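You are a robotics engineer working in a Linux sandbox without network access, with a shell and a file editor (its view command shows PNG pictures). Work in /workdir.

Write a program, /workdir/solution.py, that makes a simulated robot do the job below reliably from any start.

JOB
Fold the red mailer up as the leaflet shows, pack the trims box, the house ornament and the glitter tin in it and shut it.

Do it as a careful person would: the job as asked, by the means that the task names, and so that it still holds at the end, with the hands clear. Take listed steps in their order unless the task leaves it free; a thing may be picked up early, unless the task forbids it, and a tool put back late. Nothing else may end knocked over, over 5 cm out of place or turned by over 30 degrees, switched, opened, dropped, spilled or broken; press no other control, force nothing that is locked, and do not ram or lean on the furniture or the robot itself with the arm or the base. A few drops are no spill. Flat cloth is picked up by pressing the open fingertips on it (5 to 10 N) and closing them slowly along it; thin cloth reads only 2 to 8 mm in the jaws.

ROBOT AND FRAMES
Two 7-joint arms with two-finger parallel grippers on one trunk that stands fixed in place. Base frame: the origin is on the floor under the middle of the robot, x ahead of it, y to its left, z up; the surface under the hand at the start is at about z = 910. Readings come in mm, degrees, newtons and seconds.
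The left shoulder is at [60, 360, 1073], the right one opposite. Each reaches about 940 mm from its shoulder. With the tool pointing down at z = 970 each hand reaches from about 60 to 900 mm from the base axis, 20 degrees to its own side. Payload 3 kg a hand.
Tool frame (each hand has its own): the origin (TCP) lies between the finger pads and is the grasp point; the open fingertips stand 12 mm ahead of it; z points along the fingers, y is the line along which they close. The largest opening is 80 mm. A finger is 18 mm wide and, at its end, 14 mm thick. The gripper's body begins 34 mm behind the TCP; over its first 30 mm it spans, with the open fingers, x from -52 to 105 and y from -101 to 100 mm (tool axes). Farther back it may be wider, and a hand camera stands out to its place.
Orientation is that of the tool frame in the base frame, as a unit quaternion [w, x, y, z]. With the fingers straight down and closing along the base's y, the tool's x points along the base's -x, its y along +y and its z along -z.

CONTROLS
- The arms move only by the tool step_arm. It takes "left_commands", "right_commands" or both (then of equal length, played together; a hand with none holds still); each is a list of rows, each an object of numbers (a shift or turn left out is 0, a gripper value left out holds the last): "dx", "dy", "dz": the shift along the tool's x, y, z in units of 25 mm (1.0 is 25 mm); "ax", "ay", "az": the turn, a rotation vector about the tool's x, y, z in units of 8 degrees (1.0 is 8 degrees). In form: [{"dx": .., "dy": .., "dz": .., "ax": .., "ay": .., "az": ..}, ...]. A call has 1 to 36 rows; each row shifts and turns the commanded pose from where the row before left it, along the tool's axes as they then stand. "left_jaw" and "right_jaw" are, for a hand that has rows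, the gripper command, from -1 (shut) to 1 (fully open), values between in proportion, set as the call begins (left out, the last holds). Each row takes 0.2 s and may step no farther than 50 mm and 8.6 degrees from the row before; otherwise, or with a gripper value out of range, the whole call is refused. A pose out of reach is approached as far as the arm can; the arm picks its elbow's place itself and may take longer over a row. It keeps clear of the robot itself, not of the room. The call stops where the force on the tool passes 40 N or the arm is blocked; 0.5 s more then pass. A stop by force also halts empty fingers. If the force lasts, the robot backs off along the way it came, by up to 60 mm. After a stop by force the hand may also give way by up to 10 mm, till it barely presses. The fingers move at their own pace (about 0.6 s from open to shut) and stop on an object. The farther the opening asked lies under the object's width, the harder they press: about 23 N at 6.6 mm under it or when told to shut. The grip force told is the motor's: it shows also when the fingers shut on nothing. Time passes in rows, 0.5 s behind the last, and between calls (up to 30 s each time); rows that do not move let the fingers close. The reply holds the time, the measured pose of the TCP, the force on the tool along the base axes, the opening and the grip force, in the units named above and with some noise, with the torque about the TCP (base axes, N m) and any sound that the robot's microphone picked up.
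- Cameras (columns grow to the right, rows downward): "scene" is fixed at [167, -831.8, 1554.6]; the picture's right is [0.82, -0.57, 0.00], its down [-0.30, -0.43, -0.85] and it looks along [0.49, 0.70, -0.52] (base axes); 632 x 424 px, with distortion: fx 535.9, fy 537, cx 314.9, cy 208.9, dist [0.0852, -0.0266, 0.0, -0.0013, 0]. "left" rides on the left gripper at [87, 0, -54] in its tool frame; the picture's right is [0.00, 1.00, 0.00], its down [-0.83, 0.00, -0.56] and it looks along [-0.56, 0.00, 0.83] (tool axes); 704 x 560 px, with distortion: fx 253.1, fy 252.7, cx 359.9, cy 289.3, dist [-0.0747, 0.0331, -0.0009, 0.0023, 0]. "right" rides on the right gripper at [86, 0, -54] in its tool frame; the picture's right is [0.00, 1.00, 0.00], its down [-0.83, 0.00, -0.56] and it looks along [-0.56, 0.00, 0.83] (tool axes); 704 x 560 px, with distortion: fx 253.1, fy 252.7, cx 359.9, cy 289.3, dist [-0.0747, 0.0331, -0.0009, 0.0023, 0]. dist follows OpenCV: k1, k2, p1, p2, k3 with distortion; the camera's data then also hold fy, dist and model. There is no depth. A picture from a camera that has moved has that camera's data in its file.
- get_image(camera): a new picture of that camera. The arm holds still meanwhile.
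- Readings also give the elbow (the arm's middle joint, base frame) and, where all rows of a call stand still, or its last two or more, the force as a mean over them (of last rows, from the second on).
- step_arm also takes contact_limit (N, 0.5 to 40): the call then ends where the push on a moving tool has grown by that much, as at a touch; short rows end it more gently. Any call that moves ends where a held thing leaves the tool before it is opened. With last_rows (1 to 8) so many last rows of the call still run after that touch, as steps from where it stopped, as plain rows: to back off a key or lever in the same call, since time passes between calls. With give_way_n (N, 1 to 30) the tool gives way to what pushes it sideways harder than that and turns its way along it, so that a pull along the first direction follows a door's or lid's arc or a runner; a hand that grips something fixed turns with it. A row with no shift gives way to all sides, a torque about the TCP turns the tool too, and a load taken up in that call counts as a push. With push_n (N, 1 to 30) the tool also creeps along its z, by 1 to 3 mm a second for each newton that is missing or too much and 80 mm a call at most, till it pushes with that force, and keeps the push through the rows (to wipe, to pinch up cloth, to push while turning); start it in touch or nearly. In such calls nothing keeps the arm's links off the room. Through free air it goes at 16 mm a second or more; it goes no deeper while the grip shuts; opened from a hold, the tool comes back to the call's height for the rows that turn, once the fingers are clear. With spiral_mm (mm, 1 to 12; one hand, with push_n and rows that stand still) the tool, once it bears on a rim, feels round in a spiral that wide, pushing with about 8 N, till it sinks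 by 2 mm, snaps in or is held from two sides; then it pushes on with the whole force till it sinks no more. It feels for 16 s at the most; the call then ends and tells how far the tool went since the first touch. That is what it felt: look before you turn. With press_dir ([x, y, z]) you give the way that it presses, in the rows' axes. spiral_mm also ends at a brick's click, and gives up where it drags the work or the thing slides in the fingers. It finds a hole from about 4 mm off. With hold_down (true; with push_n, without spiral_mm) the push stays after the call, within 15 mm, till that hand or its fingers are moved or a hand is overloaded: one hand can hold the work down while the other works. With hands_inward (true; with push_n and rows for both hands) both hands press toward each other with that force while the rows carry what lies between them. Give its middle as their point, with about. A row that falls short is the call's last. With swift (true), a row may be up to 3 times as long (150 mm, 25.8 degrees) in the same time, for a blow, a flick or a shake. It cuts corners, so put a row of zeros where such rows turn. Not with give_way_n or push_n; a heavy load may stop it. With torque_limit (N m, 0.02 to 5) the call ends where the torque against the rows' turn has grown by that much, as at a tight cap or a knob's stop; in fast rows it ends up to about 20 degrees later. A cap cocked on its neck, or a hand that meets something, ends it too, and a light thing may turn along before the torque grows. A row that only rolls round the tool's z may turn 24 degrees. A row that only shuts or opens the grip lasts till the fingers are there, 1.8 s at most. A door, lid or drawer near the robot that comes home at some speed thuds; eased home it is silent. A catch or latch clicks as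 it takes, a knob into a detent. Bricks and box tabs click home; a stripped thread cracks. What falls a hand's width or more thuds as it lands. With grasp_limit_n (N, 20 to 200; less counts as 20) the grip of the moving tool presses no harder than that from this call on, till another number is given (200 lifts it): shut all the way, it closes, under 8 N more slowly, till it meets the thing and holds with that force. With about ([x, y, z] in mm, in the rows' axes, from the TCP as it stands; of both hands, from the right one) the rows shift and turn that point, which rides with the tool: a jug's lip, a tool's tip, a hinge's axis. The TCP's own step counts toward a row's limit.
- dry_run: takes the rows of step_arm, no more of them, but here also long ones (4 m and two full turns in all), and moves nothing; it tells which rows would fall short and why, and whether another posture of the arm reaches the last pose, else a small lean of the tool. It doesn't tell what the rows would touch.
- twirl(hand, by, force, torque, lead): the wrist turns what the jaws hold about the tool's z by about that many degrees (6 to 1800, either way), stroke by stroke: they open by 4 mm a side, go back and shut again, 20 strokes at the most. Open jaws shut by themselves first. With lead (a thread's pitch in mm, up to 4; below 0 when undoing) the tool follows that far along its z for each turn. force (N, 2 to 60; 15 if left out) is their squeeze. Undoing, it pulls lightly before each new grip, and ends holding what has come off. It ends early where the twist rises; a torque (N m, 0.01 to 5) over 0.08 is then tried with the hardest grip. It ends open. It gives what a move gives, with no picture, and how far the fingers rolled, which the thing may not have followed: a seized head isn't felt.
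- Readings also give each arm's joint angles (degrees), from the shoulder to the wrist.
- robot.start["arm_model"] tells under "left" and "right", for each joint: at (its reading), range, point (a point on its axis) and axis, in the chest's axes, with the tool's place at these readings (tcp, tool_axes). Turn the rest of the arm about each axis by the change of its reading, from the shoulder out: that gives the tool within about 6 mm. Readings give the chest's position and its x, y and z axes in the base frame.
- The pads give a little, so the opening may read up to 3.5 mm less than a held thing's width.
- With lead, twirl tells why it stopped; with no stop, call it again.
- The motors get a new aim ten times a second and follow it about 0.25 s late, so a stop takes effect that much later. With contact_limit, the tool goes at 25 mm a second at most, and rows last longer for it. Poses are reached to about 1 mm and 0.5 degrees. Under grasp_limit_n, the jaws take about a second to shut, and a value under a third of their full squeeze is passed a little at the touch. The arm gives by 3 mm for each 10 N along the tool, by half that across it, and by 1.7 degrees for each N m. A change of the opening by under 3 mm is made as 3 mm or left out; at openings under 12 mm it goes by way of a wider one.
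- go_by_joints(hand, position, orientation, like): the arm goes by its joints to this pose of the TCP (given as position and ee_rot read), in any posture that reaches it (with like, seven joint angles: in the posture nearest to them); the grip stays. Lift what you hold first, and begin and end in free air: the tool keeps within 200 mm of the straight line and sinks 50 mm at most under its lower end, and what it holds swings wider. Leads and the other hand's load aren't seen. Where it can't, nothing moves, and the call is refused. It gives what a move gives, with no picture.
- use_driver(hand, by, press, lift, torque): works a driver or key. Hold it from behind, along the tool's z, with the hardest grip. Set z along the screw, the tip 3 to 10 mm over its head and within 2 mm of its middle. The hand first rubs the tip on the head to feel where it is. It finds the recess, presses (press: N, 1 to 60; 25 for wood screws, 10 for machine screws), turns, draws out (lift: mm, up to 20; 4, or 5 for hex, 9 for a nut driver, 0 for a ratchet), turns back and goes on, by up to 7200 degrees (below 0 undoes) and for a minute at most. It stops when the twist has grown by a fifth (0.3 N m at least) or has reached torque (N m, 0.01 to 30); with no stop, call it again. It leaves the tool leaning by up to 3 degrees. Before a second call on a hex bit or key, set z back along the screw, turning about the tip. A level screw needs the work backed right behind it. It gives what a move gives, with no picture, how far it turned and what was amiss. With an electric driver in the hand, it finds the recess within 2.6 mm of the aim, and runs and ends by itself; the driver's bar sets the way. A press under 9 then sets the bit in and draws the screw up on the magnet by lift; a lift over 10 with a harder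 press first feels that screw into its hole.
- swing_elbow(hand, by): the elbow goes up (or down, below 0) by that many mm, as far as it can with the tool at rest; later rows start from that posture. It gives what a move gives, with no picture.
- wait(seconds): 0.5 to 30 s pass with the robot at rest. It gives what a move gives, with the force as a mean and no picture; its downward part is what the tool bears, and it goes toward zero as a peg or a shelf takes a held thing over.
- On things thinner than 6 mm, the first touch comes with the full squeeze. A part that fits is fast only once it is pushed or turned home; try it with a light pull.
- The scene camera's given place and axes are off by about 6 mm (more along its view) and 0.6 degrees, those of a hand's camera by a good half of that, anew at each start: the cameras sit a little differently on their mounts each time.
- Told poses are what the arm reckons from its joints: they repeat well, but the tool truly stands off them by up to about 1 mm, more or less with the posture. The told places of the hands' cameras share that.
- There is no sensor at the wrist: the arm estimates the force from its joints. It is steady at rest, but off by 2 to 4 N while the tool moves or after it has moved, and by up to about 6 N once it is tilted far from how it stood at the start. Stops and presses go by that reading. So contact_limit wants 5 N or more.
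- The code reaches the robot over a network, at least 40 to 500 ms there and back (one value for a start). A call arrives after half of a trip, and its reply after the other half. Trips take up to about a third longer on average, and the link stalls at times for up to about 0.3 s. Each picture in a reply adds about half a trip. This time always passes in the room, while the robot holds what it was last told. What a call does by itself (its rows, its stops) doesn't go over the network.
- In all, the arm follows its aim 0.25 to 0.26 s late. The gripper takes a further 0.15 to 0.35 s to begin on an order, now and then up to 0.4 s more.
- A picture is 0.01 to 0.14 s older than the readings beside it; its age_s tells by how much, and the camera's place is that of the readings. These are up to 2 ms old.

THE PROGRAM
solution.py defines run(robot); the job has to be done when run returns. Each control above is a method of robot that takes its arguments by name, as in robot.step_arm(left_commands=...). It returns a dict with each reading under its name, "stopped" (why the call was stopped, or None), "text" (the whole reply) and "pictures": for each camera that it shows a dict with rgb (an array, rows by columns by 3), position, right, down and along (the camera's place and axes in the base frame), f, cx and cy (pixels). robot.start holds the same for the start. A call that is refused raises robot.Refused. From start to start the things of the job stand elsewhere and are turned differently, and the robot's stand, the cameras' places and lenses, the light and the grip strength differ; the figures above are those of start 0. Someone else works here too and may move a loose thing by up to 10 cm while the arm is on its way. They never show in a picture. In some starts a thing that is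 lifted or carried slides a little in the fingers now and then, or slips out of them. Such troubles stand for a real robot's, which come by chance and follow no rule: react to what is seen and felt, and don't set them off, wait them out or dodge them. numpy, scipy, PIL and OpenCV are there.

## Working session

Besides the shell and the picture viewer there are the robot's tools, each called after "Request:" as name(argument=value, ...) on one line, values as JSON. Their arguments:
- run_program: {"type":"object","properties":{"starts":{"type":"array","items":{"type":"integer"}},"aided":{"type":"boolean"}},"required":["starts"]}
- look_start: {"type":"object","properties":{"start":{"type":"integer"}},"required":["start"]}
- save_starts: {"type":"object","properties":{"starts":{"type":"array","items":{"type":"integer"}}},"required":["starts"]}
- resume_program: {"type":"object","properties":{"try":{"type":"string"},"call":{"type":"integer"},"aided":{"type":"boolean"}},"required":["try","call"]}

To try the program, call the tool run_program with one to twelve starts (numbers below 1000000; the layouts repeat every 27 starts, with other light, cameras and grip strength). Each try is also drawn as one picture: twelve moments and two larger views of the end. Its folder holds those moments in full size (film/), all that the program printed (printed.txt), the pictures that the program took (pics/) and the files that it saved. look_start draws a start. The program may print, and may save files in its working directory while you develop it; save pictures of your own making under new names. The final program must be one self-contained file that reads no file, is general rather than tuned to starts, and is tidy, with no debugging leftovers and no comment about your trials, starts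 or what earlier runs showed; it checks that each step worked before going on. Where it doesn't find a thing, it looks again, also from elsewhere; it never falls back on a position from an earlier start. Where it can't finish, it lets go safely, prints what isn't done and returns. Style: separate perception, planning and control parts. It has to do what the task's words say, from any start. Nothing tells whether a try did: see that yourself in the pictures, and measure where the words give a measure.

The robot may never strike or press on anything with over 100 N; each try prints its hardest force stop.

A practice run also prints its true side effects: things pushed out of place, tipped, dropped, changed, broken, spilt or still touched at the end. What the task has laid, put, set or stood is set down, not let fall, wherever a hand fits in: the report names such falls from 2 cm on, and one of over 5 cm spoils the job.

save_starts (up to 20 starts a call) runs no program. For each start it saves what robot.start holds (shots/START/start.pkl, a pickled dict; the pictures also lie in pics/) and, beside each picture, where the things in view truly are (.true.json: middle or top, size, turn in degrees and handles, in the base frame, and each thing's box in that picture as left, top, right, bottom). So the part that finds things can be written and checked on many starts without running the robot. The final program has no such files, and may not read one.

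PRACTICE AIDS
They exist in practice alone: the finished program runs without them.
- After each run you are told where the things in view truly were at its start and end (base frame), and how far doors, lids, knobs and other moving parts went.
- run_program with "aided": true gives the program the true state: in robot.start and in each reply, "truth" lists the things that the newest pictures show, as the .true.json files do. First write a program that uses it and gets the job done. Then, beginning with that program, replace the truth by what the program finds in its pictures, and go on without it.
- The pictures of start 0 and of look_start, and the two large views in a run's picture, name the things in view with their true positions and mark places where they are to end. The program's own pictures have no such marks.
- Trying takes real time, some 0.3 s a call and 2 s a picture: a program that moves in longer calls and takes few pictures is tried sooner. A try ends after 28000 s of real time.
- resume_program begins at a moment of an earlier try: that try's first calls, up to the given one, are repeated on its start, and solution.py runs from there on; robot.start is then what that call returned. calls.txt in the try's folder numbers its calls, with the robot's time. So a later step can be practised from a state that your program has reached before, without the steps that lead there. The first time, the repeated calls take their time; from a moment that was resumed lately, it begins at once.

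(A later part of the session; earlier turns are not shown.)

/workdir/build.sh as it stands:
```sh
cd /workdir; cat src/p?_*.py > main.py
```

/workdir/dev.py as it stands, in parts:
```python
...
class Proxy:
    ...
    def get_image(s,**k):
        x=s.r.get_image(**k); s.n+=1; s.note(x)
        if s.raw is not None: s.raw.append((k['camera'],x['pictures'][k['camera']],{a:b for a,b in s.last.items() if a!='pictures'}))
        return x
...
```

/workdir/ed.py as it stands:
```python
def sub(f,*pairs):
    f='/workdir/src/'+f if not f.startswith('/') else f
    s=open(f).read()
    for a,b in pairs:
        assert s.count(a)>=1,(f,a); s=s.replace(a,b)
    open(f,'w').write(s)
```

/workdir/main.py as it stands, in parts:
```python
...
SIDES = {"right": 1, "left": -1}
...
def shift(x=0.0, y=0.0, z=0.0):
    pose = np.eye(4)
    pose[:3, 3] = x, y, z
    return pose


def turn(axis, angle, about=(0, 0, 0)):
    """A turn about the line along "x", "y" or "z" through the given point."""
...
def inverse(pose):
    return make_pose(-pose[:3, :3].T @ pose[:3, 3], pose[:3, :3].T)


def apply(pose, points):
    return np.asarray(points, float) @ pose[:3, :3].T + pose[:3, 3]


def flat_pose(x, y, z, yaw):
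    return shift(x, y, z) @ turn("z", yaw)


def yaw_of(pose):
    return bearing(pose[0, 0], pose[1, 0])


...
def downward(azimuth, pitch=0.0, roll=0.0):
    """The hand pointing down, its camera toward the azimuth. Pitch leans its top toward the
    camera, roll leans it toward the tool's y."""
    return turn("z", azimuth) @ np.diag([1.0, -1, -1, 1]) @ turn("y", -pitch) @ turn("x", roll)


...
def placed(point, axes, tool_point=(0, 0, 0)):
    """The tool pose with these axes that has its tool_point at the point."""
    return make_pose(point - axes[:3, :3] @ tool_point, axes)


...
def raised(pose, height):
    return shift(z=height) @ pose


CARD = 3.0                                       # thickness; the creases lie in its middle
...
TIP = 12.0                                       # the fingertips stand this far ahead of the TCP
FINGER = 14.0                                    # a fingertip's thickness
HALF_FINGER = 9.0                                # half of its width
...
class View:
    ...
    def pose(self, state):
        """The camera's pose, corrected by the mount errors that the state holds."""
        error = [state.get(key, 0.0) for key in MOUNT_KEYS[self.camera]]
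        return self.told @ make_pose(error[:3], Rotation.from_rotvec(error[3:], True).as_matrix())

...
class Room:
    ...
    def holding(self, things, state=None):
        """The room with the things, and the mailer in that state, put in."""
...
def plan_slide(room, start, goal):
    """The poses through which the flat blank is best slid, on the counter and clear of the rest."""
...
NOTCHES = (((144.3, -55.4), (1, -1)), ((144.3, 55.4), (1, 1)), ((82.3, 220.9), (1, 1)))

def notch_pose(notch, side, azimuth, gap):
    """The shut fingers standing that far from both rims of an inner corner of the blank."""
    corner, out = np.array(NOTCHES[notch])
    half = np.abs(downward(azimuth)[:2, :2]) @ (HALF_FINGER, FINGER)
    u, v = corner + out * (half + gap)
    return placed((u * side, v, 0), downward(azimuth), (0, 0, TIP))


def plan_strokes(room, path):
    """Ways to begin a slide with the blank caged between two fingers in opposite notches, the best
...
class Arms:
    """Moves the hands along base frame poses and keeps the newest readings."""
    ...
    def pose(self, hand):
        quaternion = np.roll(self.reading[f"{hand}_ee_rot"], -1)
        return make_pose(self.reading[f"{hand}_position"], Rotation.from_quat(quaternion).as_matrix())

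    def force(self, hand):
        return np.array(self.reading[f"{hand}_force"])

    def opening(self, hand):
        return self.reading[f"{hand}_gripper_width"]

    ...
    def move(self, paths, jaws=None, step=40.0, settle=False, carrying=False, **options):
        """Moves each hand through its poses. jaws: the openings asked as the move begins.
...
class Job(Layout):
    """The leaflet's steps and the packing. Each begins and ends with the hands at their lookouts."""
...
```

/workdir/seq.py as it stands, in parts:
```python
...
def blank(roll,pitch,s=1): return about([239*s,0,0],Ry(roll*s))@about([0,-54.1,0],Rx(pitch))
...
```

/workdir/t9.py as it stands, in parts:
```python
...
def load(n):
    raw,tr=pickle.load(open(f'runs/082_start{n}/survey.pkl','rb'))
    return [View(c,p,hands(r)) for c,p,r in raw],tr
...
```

View /workdir/runs/083_start10/film.png

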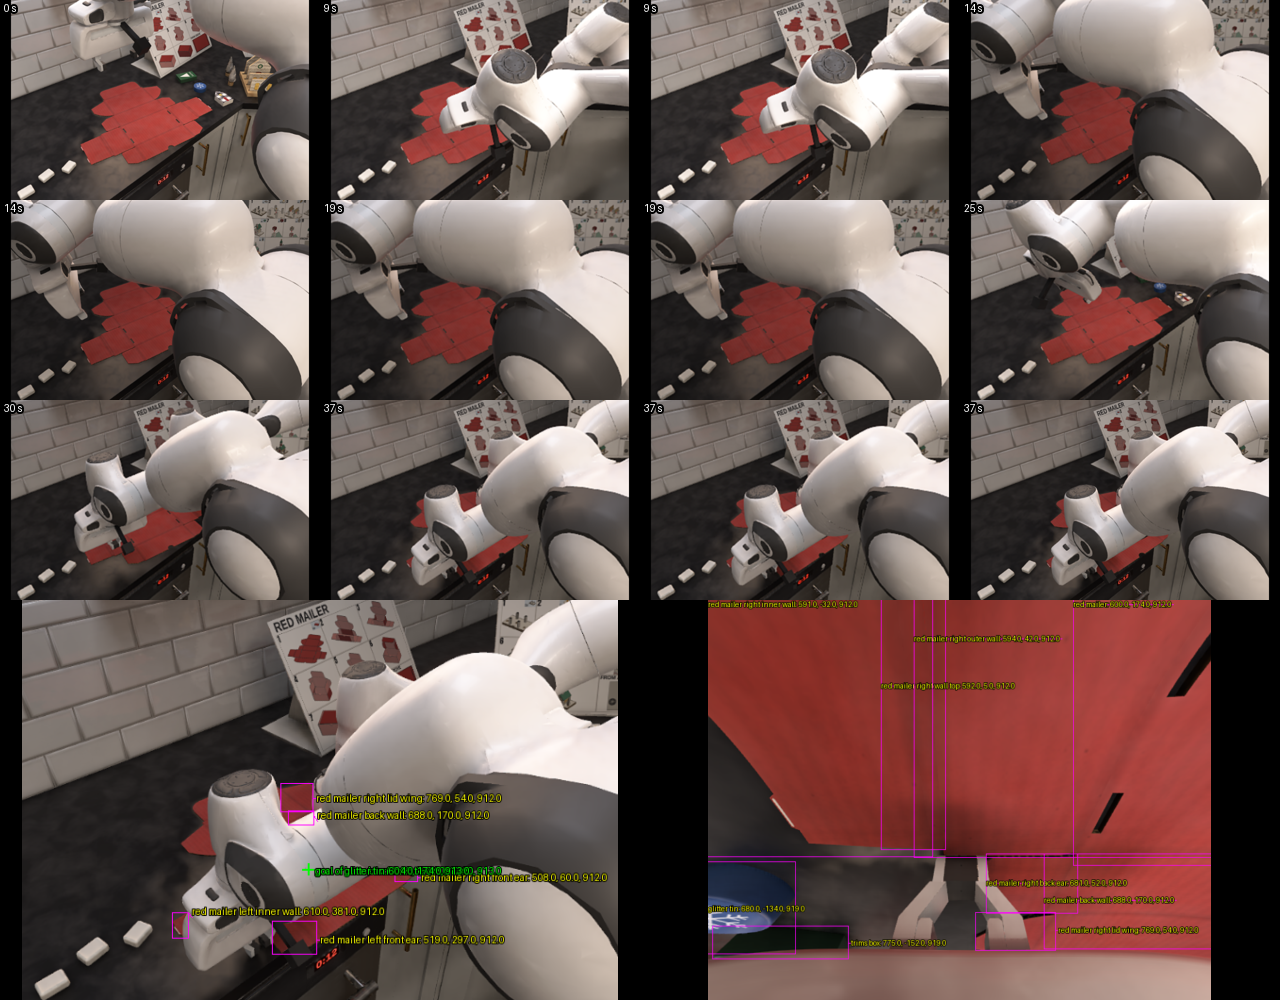

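```bash
cd /workdir && grep -n "cage" -A22 seq.py | head -60; cat > solution.py <<'E'
import sys; sys.path.insert(0,'/workdir')
import dev,pickle
from main import *
def run(robot):
    job=Job(robot); d=pickle.load(open('/workdir/runs/083_start10/job1.pkl','rb')); d.pop('n'); job.__dict__.update(d)
    a=job.arms=Arms(robot); a.asked=dict(left=0,right=0)
    path=plan_slide(job.room,job.world.mailer,job.work_pose)
    count,notches=plan_strokes(job.room.holding(job.world.things),path)[0]
    print(count,len(path),notches,job.work_pose[:3,3],job.room.edge)
    for p in path[:count]:
        try: a.move({h:[raised(p@notch_pose(*n,0.3),0.3)] for h,n in notches.items()})
        except Trouble as e: print(e); print(a.reading['text'][:900]); break
        print(*[(np.round(a.reading[h+'_position'],1).tolist(),a.reading[h+'_force'],a.opening(h)) for h in SIDES])
E
```

```text
15:def cage(b,M,N,k):
16-    """k=+1: right hand in the front corner, left in the rear one"""
17-    C=lambda s,g,z=.2:at([s*(157+g),-s*k*(63.3+g),z],lean(-90))
18-    path=interp(M,N,15,3)
19-    b.go(left=M@C(-1,8,60),right=M@C(1,8,60),jl=0,jr=0,sync=True); b.pic('left')
20-    b.go(left=[M@C(-1,8,8),M@C(-1,8)],right=[M@C(1,8,8),M@C(1,8)],step=10,say='down')
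21-    b.go(left=M@C(-1,1.2),right=M@C(1,1.2),step=3,say='in'); b.angles()
22-    b.go(left=[P@C(-1,1.2) for P in path],right=[P@C(1,1.2) for P in path],say='slid'); b.angles()
23-    b.go(left=[N@C(-1,6,2),N@C(-1,6,100)],right=[N@C(1,6,2),N@C(1,6,100)]); b.angles('left')
24-def s_front(b,M):
25-    F=lambda t,**k:M@front(t,**k); V=M[:3,1]
26-    X=mv(F(0,ov=15,off=5),-V*30)
27-    b.go(left=up(M@HF,120),right=[up(X,100),X],jl=80,jr=80,say='above')
28-    k=press(b,'left',M@HF,25); b.pic('right')
29-    b.go(right=F(0,ov=15,off=5),step=8,say='under'); b.angles()
30-    b.go(right=[F(t,ov=np.interp(t,[15,50],[15,12])) for t in np.r_[0:30:3]],say='27'); b.angles()
31-    b.go(right=[F(t,ov=np.interp(t,[15,50],[15,12])) for t in np.r_[30:141:5]],say='140'); b.angles()
32-    for t in np.r_[146:176:3]:
33-        b.go(right=[F(t)]*2,check=False,say=str(t)); b.angles()
34-        p=inv(M)@b.pose('right')@[9,40,12,1]; a=np.degrees(np.arctan2(p[2]-1.5,-(p[1]+54.1)))+1.5; log('est',a)
35-        if a>148 or b.force('right')[2]>20: break
36-    b.go(right=[F(t,off=3) for t in np.arange(t-5,70,-5)],say='back'); b.angles()
37-    b.go(right=mv(b.cmd['right'],A(0,0,80)+M[:3,0]*60))
```

Request:
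resume_program(try="083_start10", call=25, aided=true)

```text
start 10: the program ran to its end; ended at 41 s after 7 calls; force stops 1, the hardest at 40 N; side effects: mailer left front ear is still touched; mailer right back ear is still touched; picture: runs/084_start10/film.png
truly, at the start (base frame, mm): red mailer middle [644.0, 163.0, 911.0], turned -100.0 degrees; trims box middle [775.0, -152.0, 919.0], turned -19.0 degrees; red mailer inside top [648.0, 162.0, 913.0], turned -100.0 degrees; house ornament middle [576.0, -144.0, 919.0], turned -101.0 degrees; glitter tin middle [680.0, -134.0, 919.0], turned -9.0 degrees; window wall middle [492.0, -290.0, 949.0], turned -135.0 degrees; window wall middle [522.0, -320.0, 949.0], turned -135.0 degrees; red door gable middle [552.0, -350.0, 975.0], turned -135.0 degrees; blue window gable middle [581.0, -380.0, 975.0], turned -135.0 degrees; wall holder middle [537.0, -335.0, 919.0], turned -135.0 degrees; snowy tree middle [615.0, -257.0, 957.0], turned -90.0 degrees; snowy tree middle [668.0, -310.0, 957.0], turned -90.0 degrees; red mailer left front ear middle [579.0, 295.0, 911.0], turned to -0.0 degrees (shut 90.0, open 0.0); red mailer left outer wall middle [666.0, 294.0, 911.0], turned to -0.0 degrees (shut 90.0, open 0.0); red mailer right inner wall middle [609.0, -41.0, 911.0], turned to 0.0 degrees (shut 90.0, open 0.0); red mailer left wall top middle [673.0, 331.0, 911.0], turned to 0.0 degrees (shut 90.0, open 0.0)
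truly, at the end (base frame, mm): red mailer middle [603.0, 199.0, 911.0], turned -91.0 degrees; trims box middle [775.0, -152.0, 919.0], turned -19.0 degrees; red mailer inside top [607.0, 199.0, 913.0], turned -91.0 degrees; house ornament middle [576.0, -144.0, 919.0], turned -101.0 degrees; glitter tin middle [680.0, -134.0, 919.0], turned -9.0 degrees; red mailer left front ear middle [519.0, 320.0, 912.0], turned to 0.5 degrees (shut 90.0, open 0.0); red mailer right back ear middle [687.0, 78.0, 912.0], turned to 0.1 degrees (shut 90.0, open 0.0); red mailer right wall top middle [599.0, 29.0, 912.0], turned to 0.0 degrees (shut 90.0, open 0.0); red mailer right outer wall middle [600.0, 67.0, 911.0], turned to 0.0 degrees (shut 90.0, open 0.0); red mailer left wall top middle [607.0, 369.0, 911.0], turned to 0.0 degrees (shut 90.0, open 0.0); red mailer left outer wall middle [606.0, 331.0, 911.0], turned to -0.0 degrees (shut 90.0, open 0.0); red mailer right inner wall middle [598.0, -7.0, 912.0], turned to 0.0 degrees (shut 90.0, open 0.0); red mailer left inner wall middle [608.0, 406.0, 912.0], turned to 0.0 degrees (shut 90.0, open 0.0); red mailer right lid wing middle [775.0, 83.0, 912.0], turned to 0.0 degrees (shut 90.0, open 0.0); dishwasher program dial middle [503.0, 415.0, 797.0], turned to 0.0 degrees (shut 0.0, open 240.0); red mailer right front ear middle [514.0, 82.0, 912.0], turned to 0.0 degrees (shut 90.0, open 0.0)
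truly, parts that move: red mailer left front ear turns from 90 (shut) to 0 (open) degrees: -0 at the start, -0 to 0.5 on the way, 0.5 at the end; red mailer left outer wall turns from 90 (shut) to 0 (open) degrees: -0 at the start, -0 to -0 on the way, -0 at the end; red mailer right inner wall turns from 90 (shut) to 0 (open) degrees: 0 at the start, 0 to 0 on the way, 0 at the end; red mailer left wall top turns from 90 (shut) to 0 (open) degrees: 0 at the start, 0 to 0 on the way, 0 at the end; red mailer right wall top turns from 90 (shut) to 0 (open) degrees: 0 at the start, 0 to 0.1 on the way, 0 at the end; red mailer right outer wall turns from 90 (shut) to 0 (open) degrees: -0 at the start, -0 to -0 on the way, 0 at the end; red mailer left inner wall turns from 90 (shut) to 0 (open) degrees: 0 at the start, 0 to 0 on the way, 0 at the end; red mailer right back ear turns from 90 (shut) to 0 (open) degrees: 0 at the start, 0 to 0.1 on the way, 0.1 at the end
7 7 {'left': (0, -1, 270), 'right': (1, 1, 270)} [598.7 200.  910. ] (np.float64(504.5243405936722), np.float64(0.006000000000000061))
([680.3, -3.7, 922.4], [-1.0, -2.5, 3.1], 0.0) ([606.2, 330.9, 922.4], [-1.7, -0.4, 1.4], 0.0)
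([666.7, -12.4, 922.4], [1.2, 0.9, 1.8], 0.0) ([583.1, 320.9, 922.9], [-0.4, -0.8, 0.0], 0.0)
([660.4, -10.8, 922.3], [2.1, -4.6, 3.5], 0.0) ([567.1, 321.1, 922.4], [-0.9, 0.6, 0.5], 0.0)
([658.0, -4.2, 922.4], [2.8, -5.6, 4.2], 0.0) ([555.8, 325.3, 922.3], [-0.7, 2.2, -0.1], 0.0)
([654.6, 3.8, 922.8], [-0.6, -9.4, 4.4], 0.0) ([543.1, 330.5, 922.7], [-0.5, 3.4, 0.4], 0.0)
([655.4, 16.2, 922.4], [1.5, -6.1, 2.9], 0.0) ([535.0, 339.7, 922.3], [-1.6, 2.7, 0.4], 0.0)
stopped in row 1 (right hand): the force on the tool passed its limit at 40 N (the readings are from after the stop)
t: 40.7
left_position: [534.2, 358.2, 922.3]
left_ee_rot: [-0.002, 0.006, 1.0, 0.003]
left_force: [-2.1, 3.7, 0.6]
left_wrist_torque: [0.1, 0.03, -0.18]
left_gripper_width: 0.0
left_finger_force: 30.5
left_joint angles: [-16.6, 1.5, 16.8, 141.6, -1.3, 37.2, 0.5]
left_elbow: [149.8, 361.9, 1387.0]
right_position: [663.6, 34.4, 922.7]
right_ee_rot: [-0.003, 0.006, 1.0, -0.003]
right_force: [1.2, -5.8, 3.1]
right_wrist_torque: [0.04, -0.11, -0.07]
right_gripper_width: 9.2
right_finger_force: 0.1
right_joint angles: [28.9, 39.8, 5.6, 82.2, -4.2, 58.7, 36.1]
right_elbow: [289.0, -225.0, 1263.0]
left joints allow a turn about the tool's z of: [210.0, -110.0]
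right joints allow a turn about the tool's z of: [90.0, -270.0]
chest position: [-0.2, -0.2, 1073.2]
chest axes: [[1.0, 0.0, 0.0], [0.0, 1.0, 0.0001], [0.0, -0.0001, 1.0]]
stops so far: 1, the hardest at 40 N
stopped in row 1 (right hand):
```

```bash
cd /workdir && cat > solution.py <<'E'
import sys; sys.path.insert(0,'/workdir')
import dev,pickle
from main import *
def run(robot):
    job=Job(robot); d=pickle.load(open('/workdir/runs/083_start10/job1.pkl','rb')); d.pop('n'); job.__dict__.update(d)
    a=job.arms=Arms(robot); a.asked=dict(left=0,right=0)
    path=plan_slide(job.room,job.world.mailer,job.work_pose)
    count,notches=plan_strokes(job.room.holding(job.world.things),path)[0]
    for z,g in ((1.5,1.5),(1.5,0.3),(0.2,1.5),(0.2,0.3)):
      for rep in range(2):
        for P in (path,path[::-1]):
            try: a.move({h:[raised(p@notch_pose(*n,g),z) for p in P] for h,n in notches.items()})
            except Trouble as e: print(z,g,e,a.pose('left')[:3,3],a.pose('right')[:3,3],a.opening('left'),a.opening('right')); return
        print(z,g,*[(np.round(a.reading[h+'_position'],1).tolist(),a.reading[h+'_force'],a.opening(h)) for h in SIDES])
E
```

```text
(no output)
```

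Request:
resume_program(try="083_start10", call=25)

```text
start 10: the program ran to its end; ended at 44 s after 8 calls; force stops 1, the hardest at 40 N; side effects: none; picture: runs/085_start10/film.png
truly, at the start (base frame, mm): red mailer middle [644.0, 163.0, 911.0], turned -100.0 degrees; trims box middle [775.0, -152.0, 919.0], turned -19.0 degrees; red mailer inside top [648.0, 162.0, 913.0], turned -100.0 degrees; house ornament middle [576.0, -144.0, 919.0], turned -101.0 degrees; glitter tin middle [680.0, -134.0, 919.0], turned -9.0 degrees; window wall middle [492.0, -290.0, 949.0], turned -135.0 degrees; window wall middle [522.0, -320.0, 949.0], turned -135.0 degrees; red door gable middle [552.0, -350.0, 975.0], turned -135.0 degrees; blue window gable middle [581.0, -380.0, 975.0], turned -135.0 degrees; wall holder middle [537.0, -335.0, 919.0], turned -135.0 degrees; snowy tree middle [615.0, -257.0, 957.0], turned -90.0 degrees; snowy tree middle [668.0, -310.0, 957.0], turned -90.0 degrees; red mailer left front ear middle [579.0, 295.0, 911.0], turned to -0.0 degrees (shut 90.0, open 0.0); red mailer left outer wall middle [666.0, 294.0, 911.0], turned to -0.0 degrees (shut 90.0, open 0.0); red mailer right inner wall middle [609.0, -41.0, 911.0], turned to 0.0 degrees (shut 90.0, open 0.0); red mailer left wall top middle [673.0, 331.0, 911.0], turned to 0.0 degrees (shut 90.0, open 0.0)
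truly, at the end (base frame, mm): red mailer middle [639.0, 166.0, 911.0], turned -101.0 degrees; trims box middle [775.0, -152.0, 919.0], turned -19.0 degrees; red mailer inside top [643.0, 165.0, 913.0], turned -101.0 degrees; glitter tin middle [680.0, -134.0, 919.0], turned -9.0 degrees; red mailer left front ear middle [576.0, 299.0, 912.0], turned to 0.1 degrees (shut 90.0, open 0.0); red mailer right back ear middle [702.0, 33.0, 912.0], turned to 0.3 degrees (shut 90.0, open 0.0); red mailer left wall top middle [671.0, 333.0, 912.0], turned to 0.0 degrees (shut 90.0, open 0.0); red mailer left outer wall middle [664.0, 296.0, 912.0], turned to 0.0 degrees (shut 90.0, open 0.0); red mailer right wall top middle [608.0, -1.0, 912.0], turned to 0.1 degrees (shut 90.0, open 0.0); red mailer right outer wall middle [614.0, 36.0, 911.0], turned to 0.0 degrees (shut 90.0, open 0.0); red mailer left inner wall middle [677.0, 369.0, 912.0], turned to 0.0 degrees (shut 90.0, open 0.0); red mailer right inner wall middle [601.0, -37.0, 912.0], turned to 0.0 degrees (shut 90.0, open 0.0); red mailer right lid wing middle [789.0, 23.0, 912.0], turned to 0.0 degrees (shut 90.0, open 0.0); dishwasher tablet middle [670.0, 460.0, 917.0], turned -66.0 degrees; red mailer front wall middle [553.0, 182.0, 911.0], turned to 0.0 degrees (shut 90.0, open 0.0); red mailer back wall middle [726.0, 150.0, 911.0], turned to -0.0 degrees (shut 90.0, open 0.0)
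truly, parts that move: red mailer left front ear turns from 90 (shut) to 0 (open) degrees: -0 at the start, -0 to 1.1 on the way, 0.1 at the end; red mailer left outer wall turns from 90 (shut) to 0 (open) degrees: -0 at the start, -0 to 0.1 on the way, 0 at the end; red mailer right inner wall turns from 90 (shut) to 0 (open) degrees: 0 at the start, 0 to 0 on the way, 0 at the end; red mailer left wall top turns from 90 (shut) to 0 (open) degrees: 0 at the start, 0 to 0.1 on the way, 0 at the end; red mailer right back ear turns from 90 (shut) to 0 (open) degrees: 0 at the start, 0 to 0.4 on the way, 0.3 at the end; red mailer right wall top turns from 90 (shut) to 0 (open) degrees: 0 at the start, 0 to 0.1 on the way, 0.1 at the end; red mailer right outer wall turns from 90 (shut) to 0 (open) degrees: -0 at the start, -0 to -0 on the way, 0 at the end; red mailer left inner wall turns from 90 (shut) to 0 (open) degrees: 0 at the start, 0 to 0 on the way, 0 at the end
1.5 1.5 ([681.5, -5.7, 922.5], [1.2, -1.2, -0.8], 0.0) ([605.6, 331.9, 922.9], [-1.1, -0.4, -0.1], 0.0)
1.5 1.5 stopped in row 7 (right hand): the force on the tool passed its limit at 40 N (the readings are from after the stop) [604.6 332.2 923.2] [681.8  -8.7 923. ] 0.0 9.6
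```

```bash
cd /workdir && cat > solution.py <<'E'
import sys; sys.path.insert(0,'/workdir')
import dev,pickle
from main import *
def run(robot):
    job=Job(robot); d=pickle.load(open('/workdir/runs/083_start10/job1.pkl','rb')); d.pop('n'); job.__dict__.update(d)
    a=job.arms=Arms(robot); a.asked=dict(left=0,right=0); a._in_reach=lambda c:True
    path=plan_slide(job.room,job.world.mailer,job.work_pose)
    count,notches=plan_strokes(job.room.holding(job.world.things),path)[0]
    C=lambda P,g,z,w:{h:[raised(p@shift(n[1]*w/2)@notch_pose(*n,g),z) for p in P] for h,n in notches.items()}
    def now():
        for c in ('scene','left','right'):
            for t in robot.get_image(camera=c)['truth']:
                if t['name']=='red mailer': return flat_pose(*t['centre'][:2],910,t['yaw'])
    def enter(g,z,w):
        a.move({h:[raised(a.aim[h],30)] for h in SIDES}); M=now()
        a.move(C([M]*4,8,30,w),dict(left=w,right=w),settle=True); a.move(C([M],8,z,w),step=10); a.move(C([M],g,z,w),step=3); a.move(C([path[0]],g,z,w),step=5)
    for z,g,w,step in ((0.5,1,24,40),(0.5,1,0,6),(0.5,1,0,40),(-0.3,1,0,40)):
      enter(g,z,w); out=[]
      for rep in range(5):
        for P in (path,path[::-1]):
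            try: a.move(C(P,g,z,w),step=step); out.append('.')
            except Trouble as e: out.append(str(e)[11:28]); enter(g,z,w); break
      print(z,g,w,step,*out)
E
```

```text
(no output)
```

Request:
resume_program(try="083_start10", call=25, aided=true)

```text
start 10: the program crashed; ended at 61 s after 20 calls; force stops 3, the hardest at 40 N; side effects: none; picture: runs/086_start10/film.png
truly, at the start (base frame, mm): red mailer middle [644.0, 163.0, 911.0], turned -100.0 degrees; trims box middle [775.0, -152.0, 919.0], turned -19.0 degrees; red mailer inside top [648.0, 162.0, 913.0], turned -100.0 degrees; house ornament middle [576.0, -144.0, 919.0], turned -101.0 degrees; glitter tin middle [680.0, -134.0, 919.0], turned -9.0 degrees; window wall middle [492.0, -290.0, 949.0], turned -135.0 degrees; window wall middle [522.0, -320.0, 949.0], turned -135.0 degrees; red door gable middle [552.0, -350.0, 975.0], turned -135.0 degrees; blue window gable middle [581.0, -380.0, 975.0], turned -135.0 degrees; wall holder middle [537.0, -335.0, 919.0], turned -135.0 degrees; snowy tree middle [615.0, -257.0, 957.0], turned -90.0 degrees; snowy tree middle [668.0, -310.0, 957.0], turned -90.0 degrees; red mailer left front ear middle [579.0, 295.0, 911.0], turned to -0.0 degrees (shut 90.0, open 0.0); red mailer left outer wall middle [666.0, 294.0, 911.0], turned to -0.0 degrees (shut 90.0, open 0.0); red mailer right inner wall middle [609.0, -41.0, 911.0], turned to 0.0 degrees (shut 90.0, open 0.0); red mailer left wall top middle [673.0, 331.0, 911.0], turned to 0.0 degrees (shut 90.0, open 0.0)
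truly, at the end (base frame, mm): red mailer middle [608.0, 171.0, 912.0], turned -95.0 degrees; trims box middle [775.0, -152.0, 919.0], turned -19.0 degrees; red mailer inside top [612.0, 171.0, 913.0], turned -95.0 degrees; house ornament middle [576.0, -144.0, 919.0], turned -101.0 degrees; glitter tin middle [680.0, -134.0, 919.0], turned -9.0 degrees; red mailer left front ear middle [533.0, 298.0, 912.0], turned to 0.1 degrees (shut 90.0, open 0.0); red mailer right back ear middle [683.0, 45.0, 912.0], turned to 0.2 degrees (shut 90.0, open 0.0); red mailer left wall top middle [623.0, 341.0, 912.0], turned to 0.3 degrees (shut 90.0, open 0.0); red mailer left inner wall middle [627.0, 377.0, 912.0], turned to 0.0 degrees (shut 90.0, open 0.0); red mailer left outer wall middle [620.0, 303.0, 912.0], turned to 0.0 degrees (shut 90.0, open 0.0); red mailer right wall top middle [592.0, 2.0, 912.0], turned to 0.1 degrees (shut 90.0, open 0.0); red mailer right inner wall middle [589.0, -34.0, 912.0], turned to 0.0 degrees (shut 90.0, open 0.0); red mailer right outer wall middle [596.0, 40.0, 912.0], turned to 0.0 degrees (shut 90.0, open 0.0); red mailer right lid wing middle [771.0, 44.0, 912.0], turned to 0.0 degrees (shut 90.0, open 0.0); dishwasher program dial middle [503.0, 415.0, 797.0], turned to 0.0 degrees (shut 0.0, open 240.0); dishwasher tablet middle [670.0, 460.0, 917.0], turned -66.0 degrees
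truly, parts that move: red mailer left front ear turns from 90 (shut) to 0 (open) degrees: -0 at the start, -0 to 0.4 on the way, 0.1 at the end; red mailer left outer wall turns from 90 (shut) to 0 (open) degrees: -0 at the start, -0 to -0 on the way, 0 at the end; red mailer right inner wall turns from 90 (shut) to 0 (open) degrees: 0 at the start, 0 to 0 on the way, 0 at the end; red mailer left wall top turns from 90 (shut) to 0 (open) degrees: 0 at the start, 0 to 0.3 on the way, 0.3 at the end; red mailer right back ear turns from 90 (shut) to 0 (open) degrees: 0 at the start, 0 to 0.2 on the way, 0.2 at the end; red mailer right wall top turns from 90 (shut) to 0 (open) degrees: 0 at the start, 0 to 0.1 on the way, 0.1 at the end; red mailer right outer wall turns from 90 (shut) to 0 (open) degrees: -0 at the start, -0 to -0 on the way, 0 at the end; red mailer left inner wall turns from 90 (shut) to 0 (open) degrees: 0 at the start, 0 to 0 on the way, 0 at the end
Traceback (most recent call last):
  File "solution.py", line 21, in run
    try: a.move(C(P,g,z,w),step=step); out.append('.')
         ~~~~~~^^^^^^^^^^^^^^^^^^^^^^
  File "/workdir/main.py", line 1230, in move
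    raise Trouble(stop.split(";")[0])
main.Trouble: stopped in row 7 (right hand): the force on the tool passed its limit at 40 N (the readings are from after the stop)

During handling of the above exception, another exception occurred:

Traceback (most recent call last):
  File "solution.py", line 22, in run
    except Trouble as e: out.append(str(e)[11:28]); enter(g,z,w); break
                                                    ~~~~~^^^^^^^
  File "solution.py", line 16, in enter
    a.move(C([M]*4,8,30,w),dict(left=w,right=w),settle=True); a.move(C([M],8,z,w),step=10); a.move(C([M],g,z,w),step=3); a.move(C([path[0]],g,z,w),step=5)
                                                                                                                         ~~~~~~^^^^^^^^^^^^^^^^^^^^^^^^^^^
  File "/workdir/main.py", line 1230, in move
    raise Trouble(stop.split(";")[0])
main.Trouble: stopped in row 6 (left hand): the force on the tool passed its limit at 40 N (the readings are from after the stop)
```

```bash
cd /workdir && cat > solution.py <<'E'
import sys; sys.path.insert(0,'/workdir')
import dev,pickle
from main import *
def run(robot):
    job=Job(robot); d=pickle.load(open('/workdir/runs/083_start10/job1.pkl','rb')); d.pop('n'); job.__dict__.update(d)
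    a=job.arms=Arms(robot); a.asked=dict(left=0,right=0); a._in_reach=lambda c:True
    path=plan_slide(job.room,job.world.mailer,job.work_pose)
    count,notches=plan_strokes(job.room.holding(job.world.things),path)[0]
    C=lambda P,g,z,r:{h:[raised(p@notch_pose(n[0],n[1],n[2]+r,g),z) for p in P] for h,n in notches.items()}
    def now():
        for c in ('scene','left','right'):
            for t in robot.get_image(camera=c)['truth']:
                if t['name']=='red mailer': return flat_pose(*t['centre'][:2],910,t['yaw'])
    def enter(g,z,w):
      for _ in range(4):
       try:
        a.move({h:[raised(a.aim[h],30)] for h in SIDES}); M=now()
        a.move(C([M]*4,8,30,w),dict(left=0,right=0),settle=True); a.move(C([M],8,z,w),step=10); a.move(C([M],g,z,w),step=3); a.move(C([path[0]],g,z,w),step=5); return
       except Trouble as e: print('enter',str(e)[11:28])
    out=[]
    P=[shift(20,0,0)@a.aim['left']]; A=placed((700,440,910),a.aim['left'],(0,0,12)); a.move({'left':[raised(a.aim['left'],40),raised(A,40),raised(A,5)]},settle=True)
    for z in (0.5,0,-.5):
      for rep in range(4):
        try: a.move({'left':[shift(x,y,z)@A for x,y in ((0,0),(60,0),(80,-50),(60,30),(20,0))]},step=22); out.append('.')
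        except Trouble as e: out.append(str(e)[11:28])
      print('table',z,*out,a.force('left'),a.pose('left')[2,3]); out=[]
    for z,g,w,step in ((0.5,3.5,0,40),(0.5,1,20,40),(-.3,2,20,40)):
      enter(g,z,w); out=[]
      for rep in range(5):
        for P in (path,path[::-1]):
            try: a.move(C(P,g,z,w),step=step); out.append('.')
            except Trouble as e: out.append(str(e)[11:28]); enter(g,z,w); break
      print(z,g,w,step,*out)
E
```

```text
(no output)
```

Request:
resume_program(try="083_start10", call=25, aided=true)

```text
start 10: the program ran to its end; ended at 286 s after 183 calls; force stops 35, the hardest at 40 N; side effects: mailer left front ear is still touched; mailer right back ear is still touched; picture: runs/087_start10/film.png
truly, at the start (base frame, mm): red mailer middle [644.0, 163.0, 911.0], turned -100.0 degrees; trims box middle [775.0, -152.0, 919.0], turned -19.0 degrees; red mailer inside top [648.0, 162.0, 913.0], turned -100.0 degrees; house ornament middle [576.0, -144.0, 919.0], turned -101.0 degrees; glitter tin middle [680.0, -134.0, 919.0], turned -9.0 degrees; window wall middle [492.0, -290.0, 949.0], turned -135.0 degrees; window wall middle [522.0, -320.0, 949.0], turned -135.0 degrees; red door gable middle [552.0, -350.0, 975.0], turned -135.0 degrees; blue window gable middle [581.0, -380.0, 975.0], turned -135.0 degrees; wall holder middle [537.0, -335.0, 919.0], turned -135.0 degrees; snowy tree middle [615.0, -257.0, 957.0], turned -90.0 degrees; snowy tree middle [668.0, -310.0, 957.0], turned -90.0 degrees; red mailer left front ear middle [579.0, 295.0, 911.0], turned to -0.0 degrees (shut 90.0, open 0.0); red mailer left outer wall middle [666.0, 294.0, 911.0], turned to -0.0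 degrees (shut 90.0, open 0.0); red mailer right inner wall middle [609.0, -41.0, 911.0], turned to 0.0 degrees (shut 90.0, open 0.0); red mailer left wall top middle [673.0, 331.0, 911.0], turned to 0.0 degrees (shut 90.0, open 0.0)
truly, at the end (base frame, mm): red mailer middle [633.0, 166.0, 912.0], turned -101.0 degrees; trims box middle [775.0, -152.0, 919.0], turned -19.0 degrees; red mailer inside top [637.0, 166.0, 913.0], turned -101.0 degrees; glitter tin middle [680.0, -134.0, 919.0], turned -9.0 degrees; red mailer right back ear middle [696.0, 33.0, 912.0], turned to 0.0 degrees (shut 90.0, open 0.0); red mailer left front ear middle [570.0, 299.0, 912.0], turned to 0.0 degrees (shut 90.0, open 0.0); red mailer left wall top middle [665.0, 333.0, 912.0], turned to 0.2 degrees (shut 90.0, open 0.0); red mailer left outer wall middle [658.0, 297.0, 912.0], turned to 0.0 degrees (shut 90.0, open 0.0); red mailer right wall top middle [602.0, 0.0, 912.0], turned to 0.4 degrees (shut 90.0, open 0.0); red mailer left inner wall middle [672.0, 369.0, 912.0], turned to -0.0 degrees (shut 90.0, open 0.0); red mailer right outer wall middle [609.0, 36.0, 912.0], turned to 0.0 degrees (shut 90.0, open 0.0); red mailer right inner wall middle [595.0, -37.0, 912.0], turned to 0.1 degrees (shut 90.0, open 0.0); red mailer right lid wing middle [784.0, 24.0, 912.0], turned to 0.1 degrees (shut 90.0, open 0.0); dishwasher tablet middle [670.0, 460.0, 917.0], turned -66.0 degrees; red mailer back wall middle [720.0, 150.0, 912.0], turned to -0.0 degrees (shut 90.0, open 0.0); red mailer front wall middle [547.0, 183.0, 912.0], turned to 0.0 degrees (shut 90.0, open 0.0)
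truly, parts that move: red mailer left front ear turns from 90 (shut) to 0 (open) degrees: -0 at the start, -0 to 1.4 on the way, 0 at the end; red mailer left outer wall turns from 90 (shut) to 0 (open) degrees: -0 at the start, -0 to 0.3 on the way, 0 at the end; red mailer right inner wall turns from 90 (shut) to 0 (open) degrees: 0 at the start, 0 to 0.1 on the way, 0.1 at the end; red mailer left wall top turns from 90 (shut) to 0 (open) degrees: 0 at the start, 0 to 0.3 on the way, 0.2 at the end; red mailer right back ear turns from 90 (shut) to 0 (open) degrees: 0 at the start, 0 to 4.7 on the way, 0 at the end; red mailer right wall top turns from 90 (shut) to 0 (open) degrees: 0 at the start, 0 to 0.4 on the way, 0.4 at the end; red mailer right outer wall turns from 90 (shut) to 0 (open) degrees: -0 at the start, -0.1 to -0 on the way, 0 at the end; red mailer left inner wall turns from 90 (shut) to 0 (open) degrees: 0 at the start, -0.1 to 0 on the way, -0 at the end
table 0.5 row 6 (left hand) row 8 (left hand) . row 6 (left hand) [-3.8  0.2  2.4] 922.3
table 0 row 7 (left hand) row 6 (left hand) row 5 (left hand) row 4 (left hand) [-2.5 -0.9  4. ] 922.1
table -0.5 row 3 (left hand) row 5 (left hand) row 7 (left hand) row 7 (left hand) [-0.3  0.3  2.1] 922.2
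enter row 4 (left hand)
0.5 3.5 0 40 . row 7 (right hand . . row 7 (right hand . . . row 4 (left hand)
enter row 3 (right hand
0.5 1 20 40 row 7 (left hand) row 7 (right hand . row 7 (left hand) . row 7 (left hand) . .
enter row 4 (left hand)
enter row 4 (left hand)
enter row 3 (left hand)
enter row 5 (left hand)
enter row 6 (left hand)
enter row 4 (right hand
enter row 4 (left hand)
enter row 8 (left hand)
enter row 3 (right hand
enter row 4 (right hand
-0.3 2 20 40 row 7 (left hand) row 7 (right hand row 7 (right hand . row 6 (left hand) row 7 (left hand)
```

```bash
cd /workdir && cat ed.py && python3 - <<'E'
from ed import sub
sub('p4_room.py',('''def notch_pose(notch, side, azimuth, gap):
    """The shut fingers standing that far from both rims of an inner corner of the blank."""
    corner, out = np.array(NOTCHES[notch])
    half = np.abs(downward(azimuth)[:2, :2]) @ (HALF_FINGER, FINGER)
    u, v = corner + out * (half + gap)
    return placed((u * side, v, 0), downward(azimuth), (0, 0, TIP))
''','''NOTCH_OPENING = 30.0


def notch_pose(notch, side, azimuth, gap):
    """One finger in an inner corner of the blank, that far from both rims. The other rests on the
    card and so keeps it just off the counter, on which it would stick."""
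    corner, out = np.array(NOTCHES[notch]) * (side, 1)
    along_x, along_y = np.sign(out @ downward(azimuth)[:2, :2])
    axes = downward(azimuth) @ turn("x", 3 * along_y)
    return placed((*(corner + out * gap), CARD - 1.6), axes,
                  (-along_x * HALF_FINGER, along_y * NOTCH_OPENING / 2, TIP))
'''))
E
bash build.sh; python3 -c "
from main import *
np.set_printoptions(precision=1,suppress=True)
for n,s,a in ((0,-1,270),(1,1,270),(1,1,0),(2,-1,180)):
    P=notch_pose(n,s,a,0); print(apply(P,[(0,15,12),(0,29,12),(0,-15,12),(0,-29,12)]).tolist().__repr__()[:0],apply(P,[(0,15,12),(0,29,12),(0,-15,12),(0,-29,12)]).ravel())
"
cat > solution.py <<'E'
import sys; sys.path.insert(0,'/workdir')
import dev,pickle
from main import *
def run(robot):
    job=Job(robot); d=pickle.load(open('/workdir/runs/083_start10/job1.pkl','rb')); d.pop('n'); job.__dict__.update(d)
    a=job.arms=Arms(robot); a.asked=dict(left=0,right=0); a._in_reach=lambda c:True
    path=plan_slide(job.room,job.world.mailer,job.work_pose)
    notches={'left': (0, -1, 270), 'right': (1, 1, 270)}
    C=lambda P,g,z:{h:[raised(p@notch_pose(*n,g),z) for p in P] for h,n in notches.items()}
    def now():
        for c in ('scene','left','right'):
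            for t in robot.get_image(camera=c)['truth']:
                if t['name']=='red mailer': return flat_pose(*t['centre'][:2],910,t['yaw'])
    def enter(g,z):
      for _ in range(4):
       try:
        a.move({h:[raised(a.aim[h],30)] for h in SIDES}); M=now()
        a.move(C([M]*4,5,30),dict(left=30,right=30),settle=True); a.move(C([M],5,5),step=10);a.move(C([M],5,z),step=2); a.move(C([M],g,z),step=3); a.move(C([path[0]],g,z),step=10); return
       except Trouble as e: print('enter',str(e)[11:28])
    for z,g,step in ((0,1,40),(-1,1,40),(-2,1,40),(-1,1,10)):
      enter(g,z); out=[]
      for rep in range(4):
        for P in (path,path[::-1]):
            try: a.move(C(P,g,z),step=step); out.append('.')
            except Trouble as e: out.append(str(e)[11:28]); enter(g,z); break
      e=inverse(path[0])@now()
      print(z,g,step,*out,a.force('left'),a.force('right'),a.opening('left'),np.round(e[:2,3],1),round(yaw_of(e),1))
E
```

```text
def sub(f,*pairs):
    f='/workdir/src/'+f if not f.startswith('/') else f
    s=open(f).read()
    for a,b in pairs:
        assert s.count(a)>=1,(f,a); s=s.replace(a,b)
    open(f,'w').write(s)
 [-144.3  -64.4    1.4 -158.3  -64.4    0.7 -114.3  -64.4    3.  -100.4
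  -64.4    3.7]
 [114.3  64.4   3.  100.4  64.4   3.7 144.3  64.4   1.4 158.3  64.4   0.7]
 [153.3  25.4   3.  153.3  11.5   3.7 153.3  55.4   1.4 153.3  69.4   0.7]
 [-91.3 220.9   1.4 -91.3 234.9   0.7 -91.3 190.9   3.  -91.3 177.    3.7]
```

Request:
resume_program(try="083_start10", call=25, aided=true)

```text
start 10: the program ran to its end; ended at 170 s after 91 calls; force stops 4, the hardest at 40 N; side effects: mailer left front ear is still touched; mailer right back ear is still touched; mailer left side is still touched; picture: runs/088_start10/film.png
truly, at the start (base frame, mm): red mailer middle [644.0, 163.0, 911.0], turned -100.0 degrees; trims box middle [775.0, -152.0, 919.0], turned -19.0 degrees; red mailer inside top [648.0, 162.0, 913.0], turned -100.0 degrees; house ornament middle [576.0, -144.0, 919.0], turned -101.0 degrees; glitter tin middle [680.0, -134.0, 919.0], turned -9.0 degrees; window wall middle [492.0, -290.0, 949.0], turned -135.0 degrees; window wall middle [522.0, -320.0, 949.0], turned -135.0 degrees; red door gable middle [552.0, -350.0, 975.0], turned -135.0 degrees; blue window gable middle [581.0, -380.0, 975.0], turned -135.0 degrees; wall holder middle [537.0, -335.0, 919.0], turned -135.0 degrees; snowy tree middle [615.0, -257.0, 957.0], turned -90.0 degrees; snowy tree middle [668.0, -310.0, 957.0], turned -90.0 degrees; red mailer left front ear middle [579.0, 295.0, 911.0], turned to -0.0 degrees (shut 90.0, open 0.0); red mailer left outer wall middle [666.0, 294.0, 911.0], turned to -0.0 degrees (shut 90.0, open 0.0); red mailer right inner wall middle [609.0, -41.0, 911.0], turned to 0.0 degrees (shut 90.0, open 0.0); red mailer left wall top middle [673.0, 331.0, 911.0], turned to 0.0 degrees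 (shut 90.0, open 0.0)
truly, at the end (base frame, mm): red mailer middle [640.0, 163.0, 911.0], turned -100.0 degrees; trims box middle [775.0, -152.0, 919.0], turned -19.0 degrees; red mailer inside top [644.0, 163.0, 913.0], turned -100.0 degrees; glitter tin middle [680.0, -134.0, 919.0], turned -9.0 degrees; red mailer right back ear middle [704.0, 31.0, 911.0], turned to -0.0 degrees (shut 90.0, open 0.0); red mailer left front ear middle [577.0, 296.0, 912.0], turned to -0.0 degrees (shut 90.0, open 0.0); red mailer left outer wall middle [664.0, 294.0, 911.0], turned to -0.0 degrees (shut 90.0, open 0.0); red mailer right outer wall middle [616.0, 33.0, 912.0], turned to 0.0 degrees (shut 90.0, open 0.0); red mailer left wall top middle [671.0, 330.0, 912.0], turned to 0.1 degrees (shut 90.0, open 0.0); red mailer right wall top middle [610.0, -4.0, 912.0], turned to 0.2 degrees (shut 90.0, open 0.0); red mailer left inner wall middle [678.0, 367.0, 912.0], turned to -0.0 degrees (shut 90.0, open 0.0); red mailer right inner wall middle [603.0, -40.0, 912.0], turned to 0.0 degrees (shut 90.0, open 0.0); red mailer right lid wing middle [791.0, 21.0, 912.0], turned to 0.1 degrees (shut 90.0, open 0.0); red mailer back wall middle [727.0, 147.0, 912.0], turned to 0.0 degrees (shut 90.0, open 0.0); red mailer front wall middle [554.0, 179.0, 912.0], turned to 0.0 degrees (shut 90.0, open 0.0); red mailer left back ear middle [747.0, 265.0, 912.0], turned to 0.2 degrees (shut 90.0, open 0.0)
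truly, parts that move: red mailer left front ear turns from 90 (shut) to 0 (open) degrees: -0 at the start, -0 to 0.4 on the way, -0 at the end; red mailer left outer wall turns from 90 (shut) to 0 (open) degrees: -0 at the start, -0 to 0.1 on the way, -0 at the end; red mailer right inner wall turns from 90 (shut) to 0 (open) degrees: 0 at the start, 0 to 0.1 on the way, 0 at the end; red mailer left wall top turns from 90 (shut) to 0 (open) degrees: 0 at the start, 0 to 0.5 on the way, 0.1 at the end; red mailer right back ear turns from 90 (shut) to 0 (open) degrees: 0 at the start, -0.1 to 0 on the way, -0 at the end; red mailer right wall top turns from 90 (shut) to 0 (open) degrees: 0 at the start, 0 to 0.3 on the way, 0.2 at the end; red mailer right outer wall turns from 90 (shut) to 0 (open) degrees: -0 at the start, -0 to 0.1 on the way, 0 at the end; red mailer left inner wall turns from 90 (shut) to 0 (open) degrees: 0 at the start, 0 to 0 on the way, -0 at the end
0 1 40 . . . . . . . . [-1.   0.1  1.7] [-2.4 -3.2  2.6] 30.0 [1.3 0.3] -0.1
-1 1 40 . row 7 (left hand) . . . . . row 7 (left hand) [-3.6 -1.2  2. ] [-0.7 -3.8  3.5] 30.0 [ 0.6 -1.9] -0.1
-2 1 40 . row 7 (left hand) . . . . row 7 (right hand [-6.4  6.2  7. ] [-0.1 -2.3  3.9] 30.4 [-2.  -4.4] -1.1
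-1 1 10 . . . . . . . . [-4.   1.2  6. ] [ 0.  -1.9  5.2] 30.0 [ 0.8 -2.9] -0.1
```

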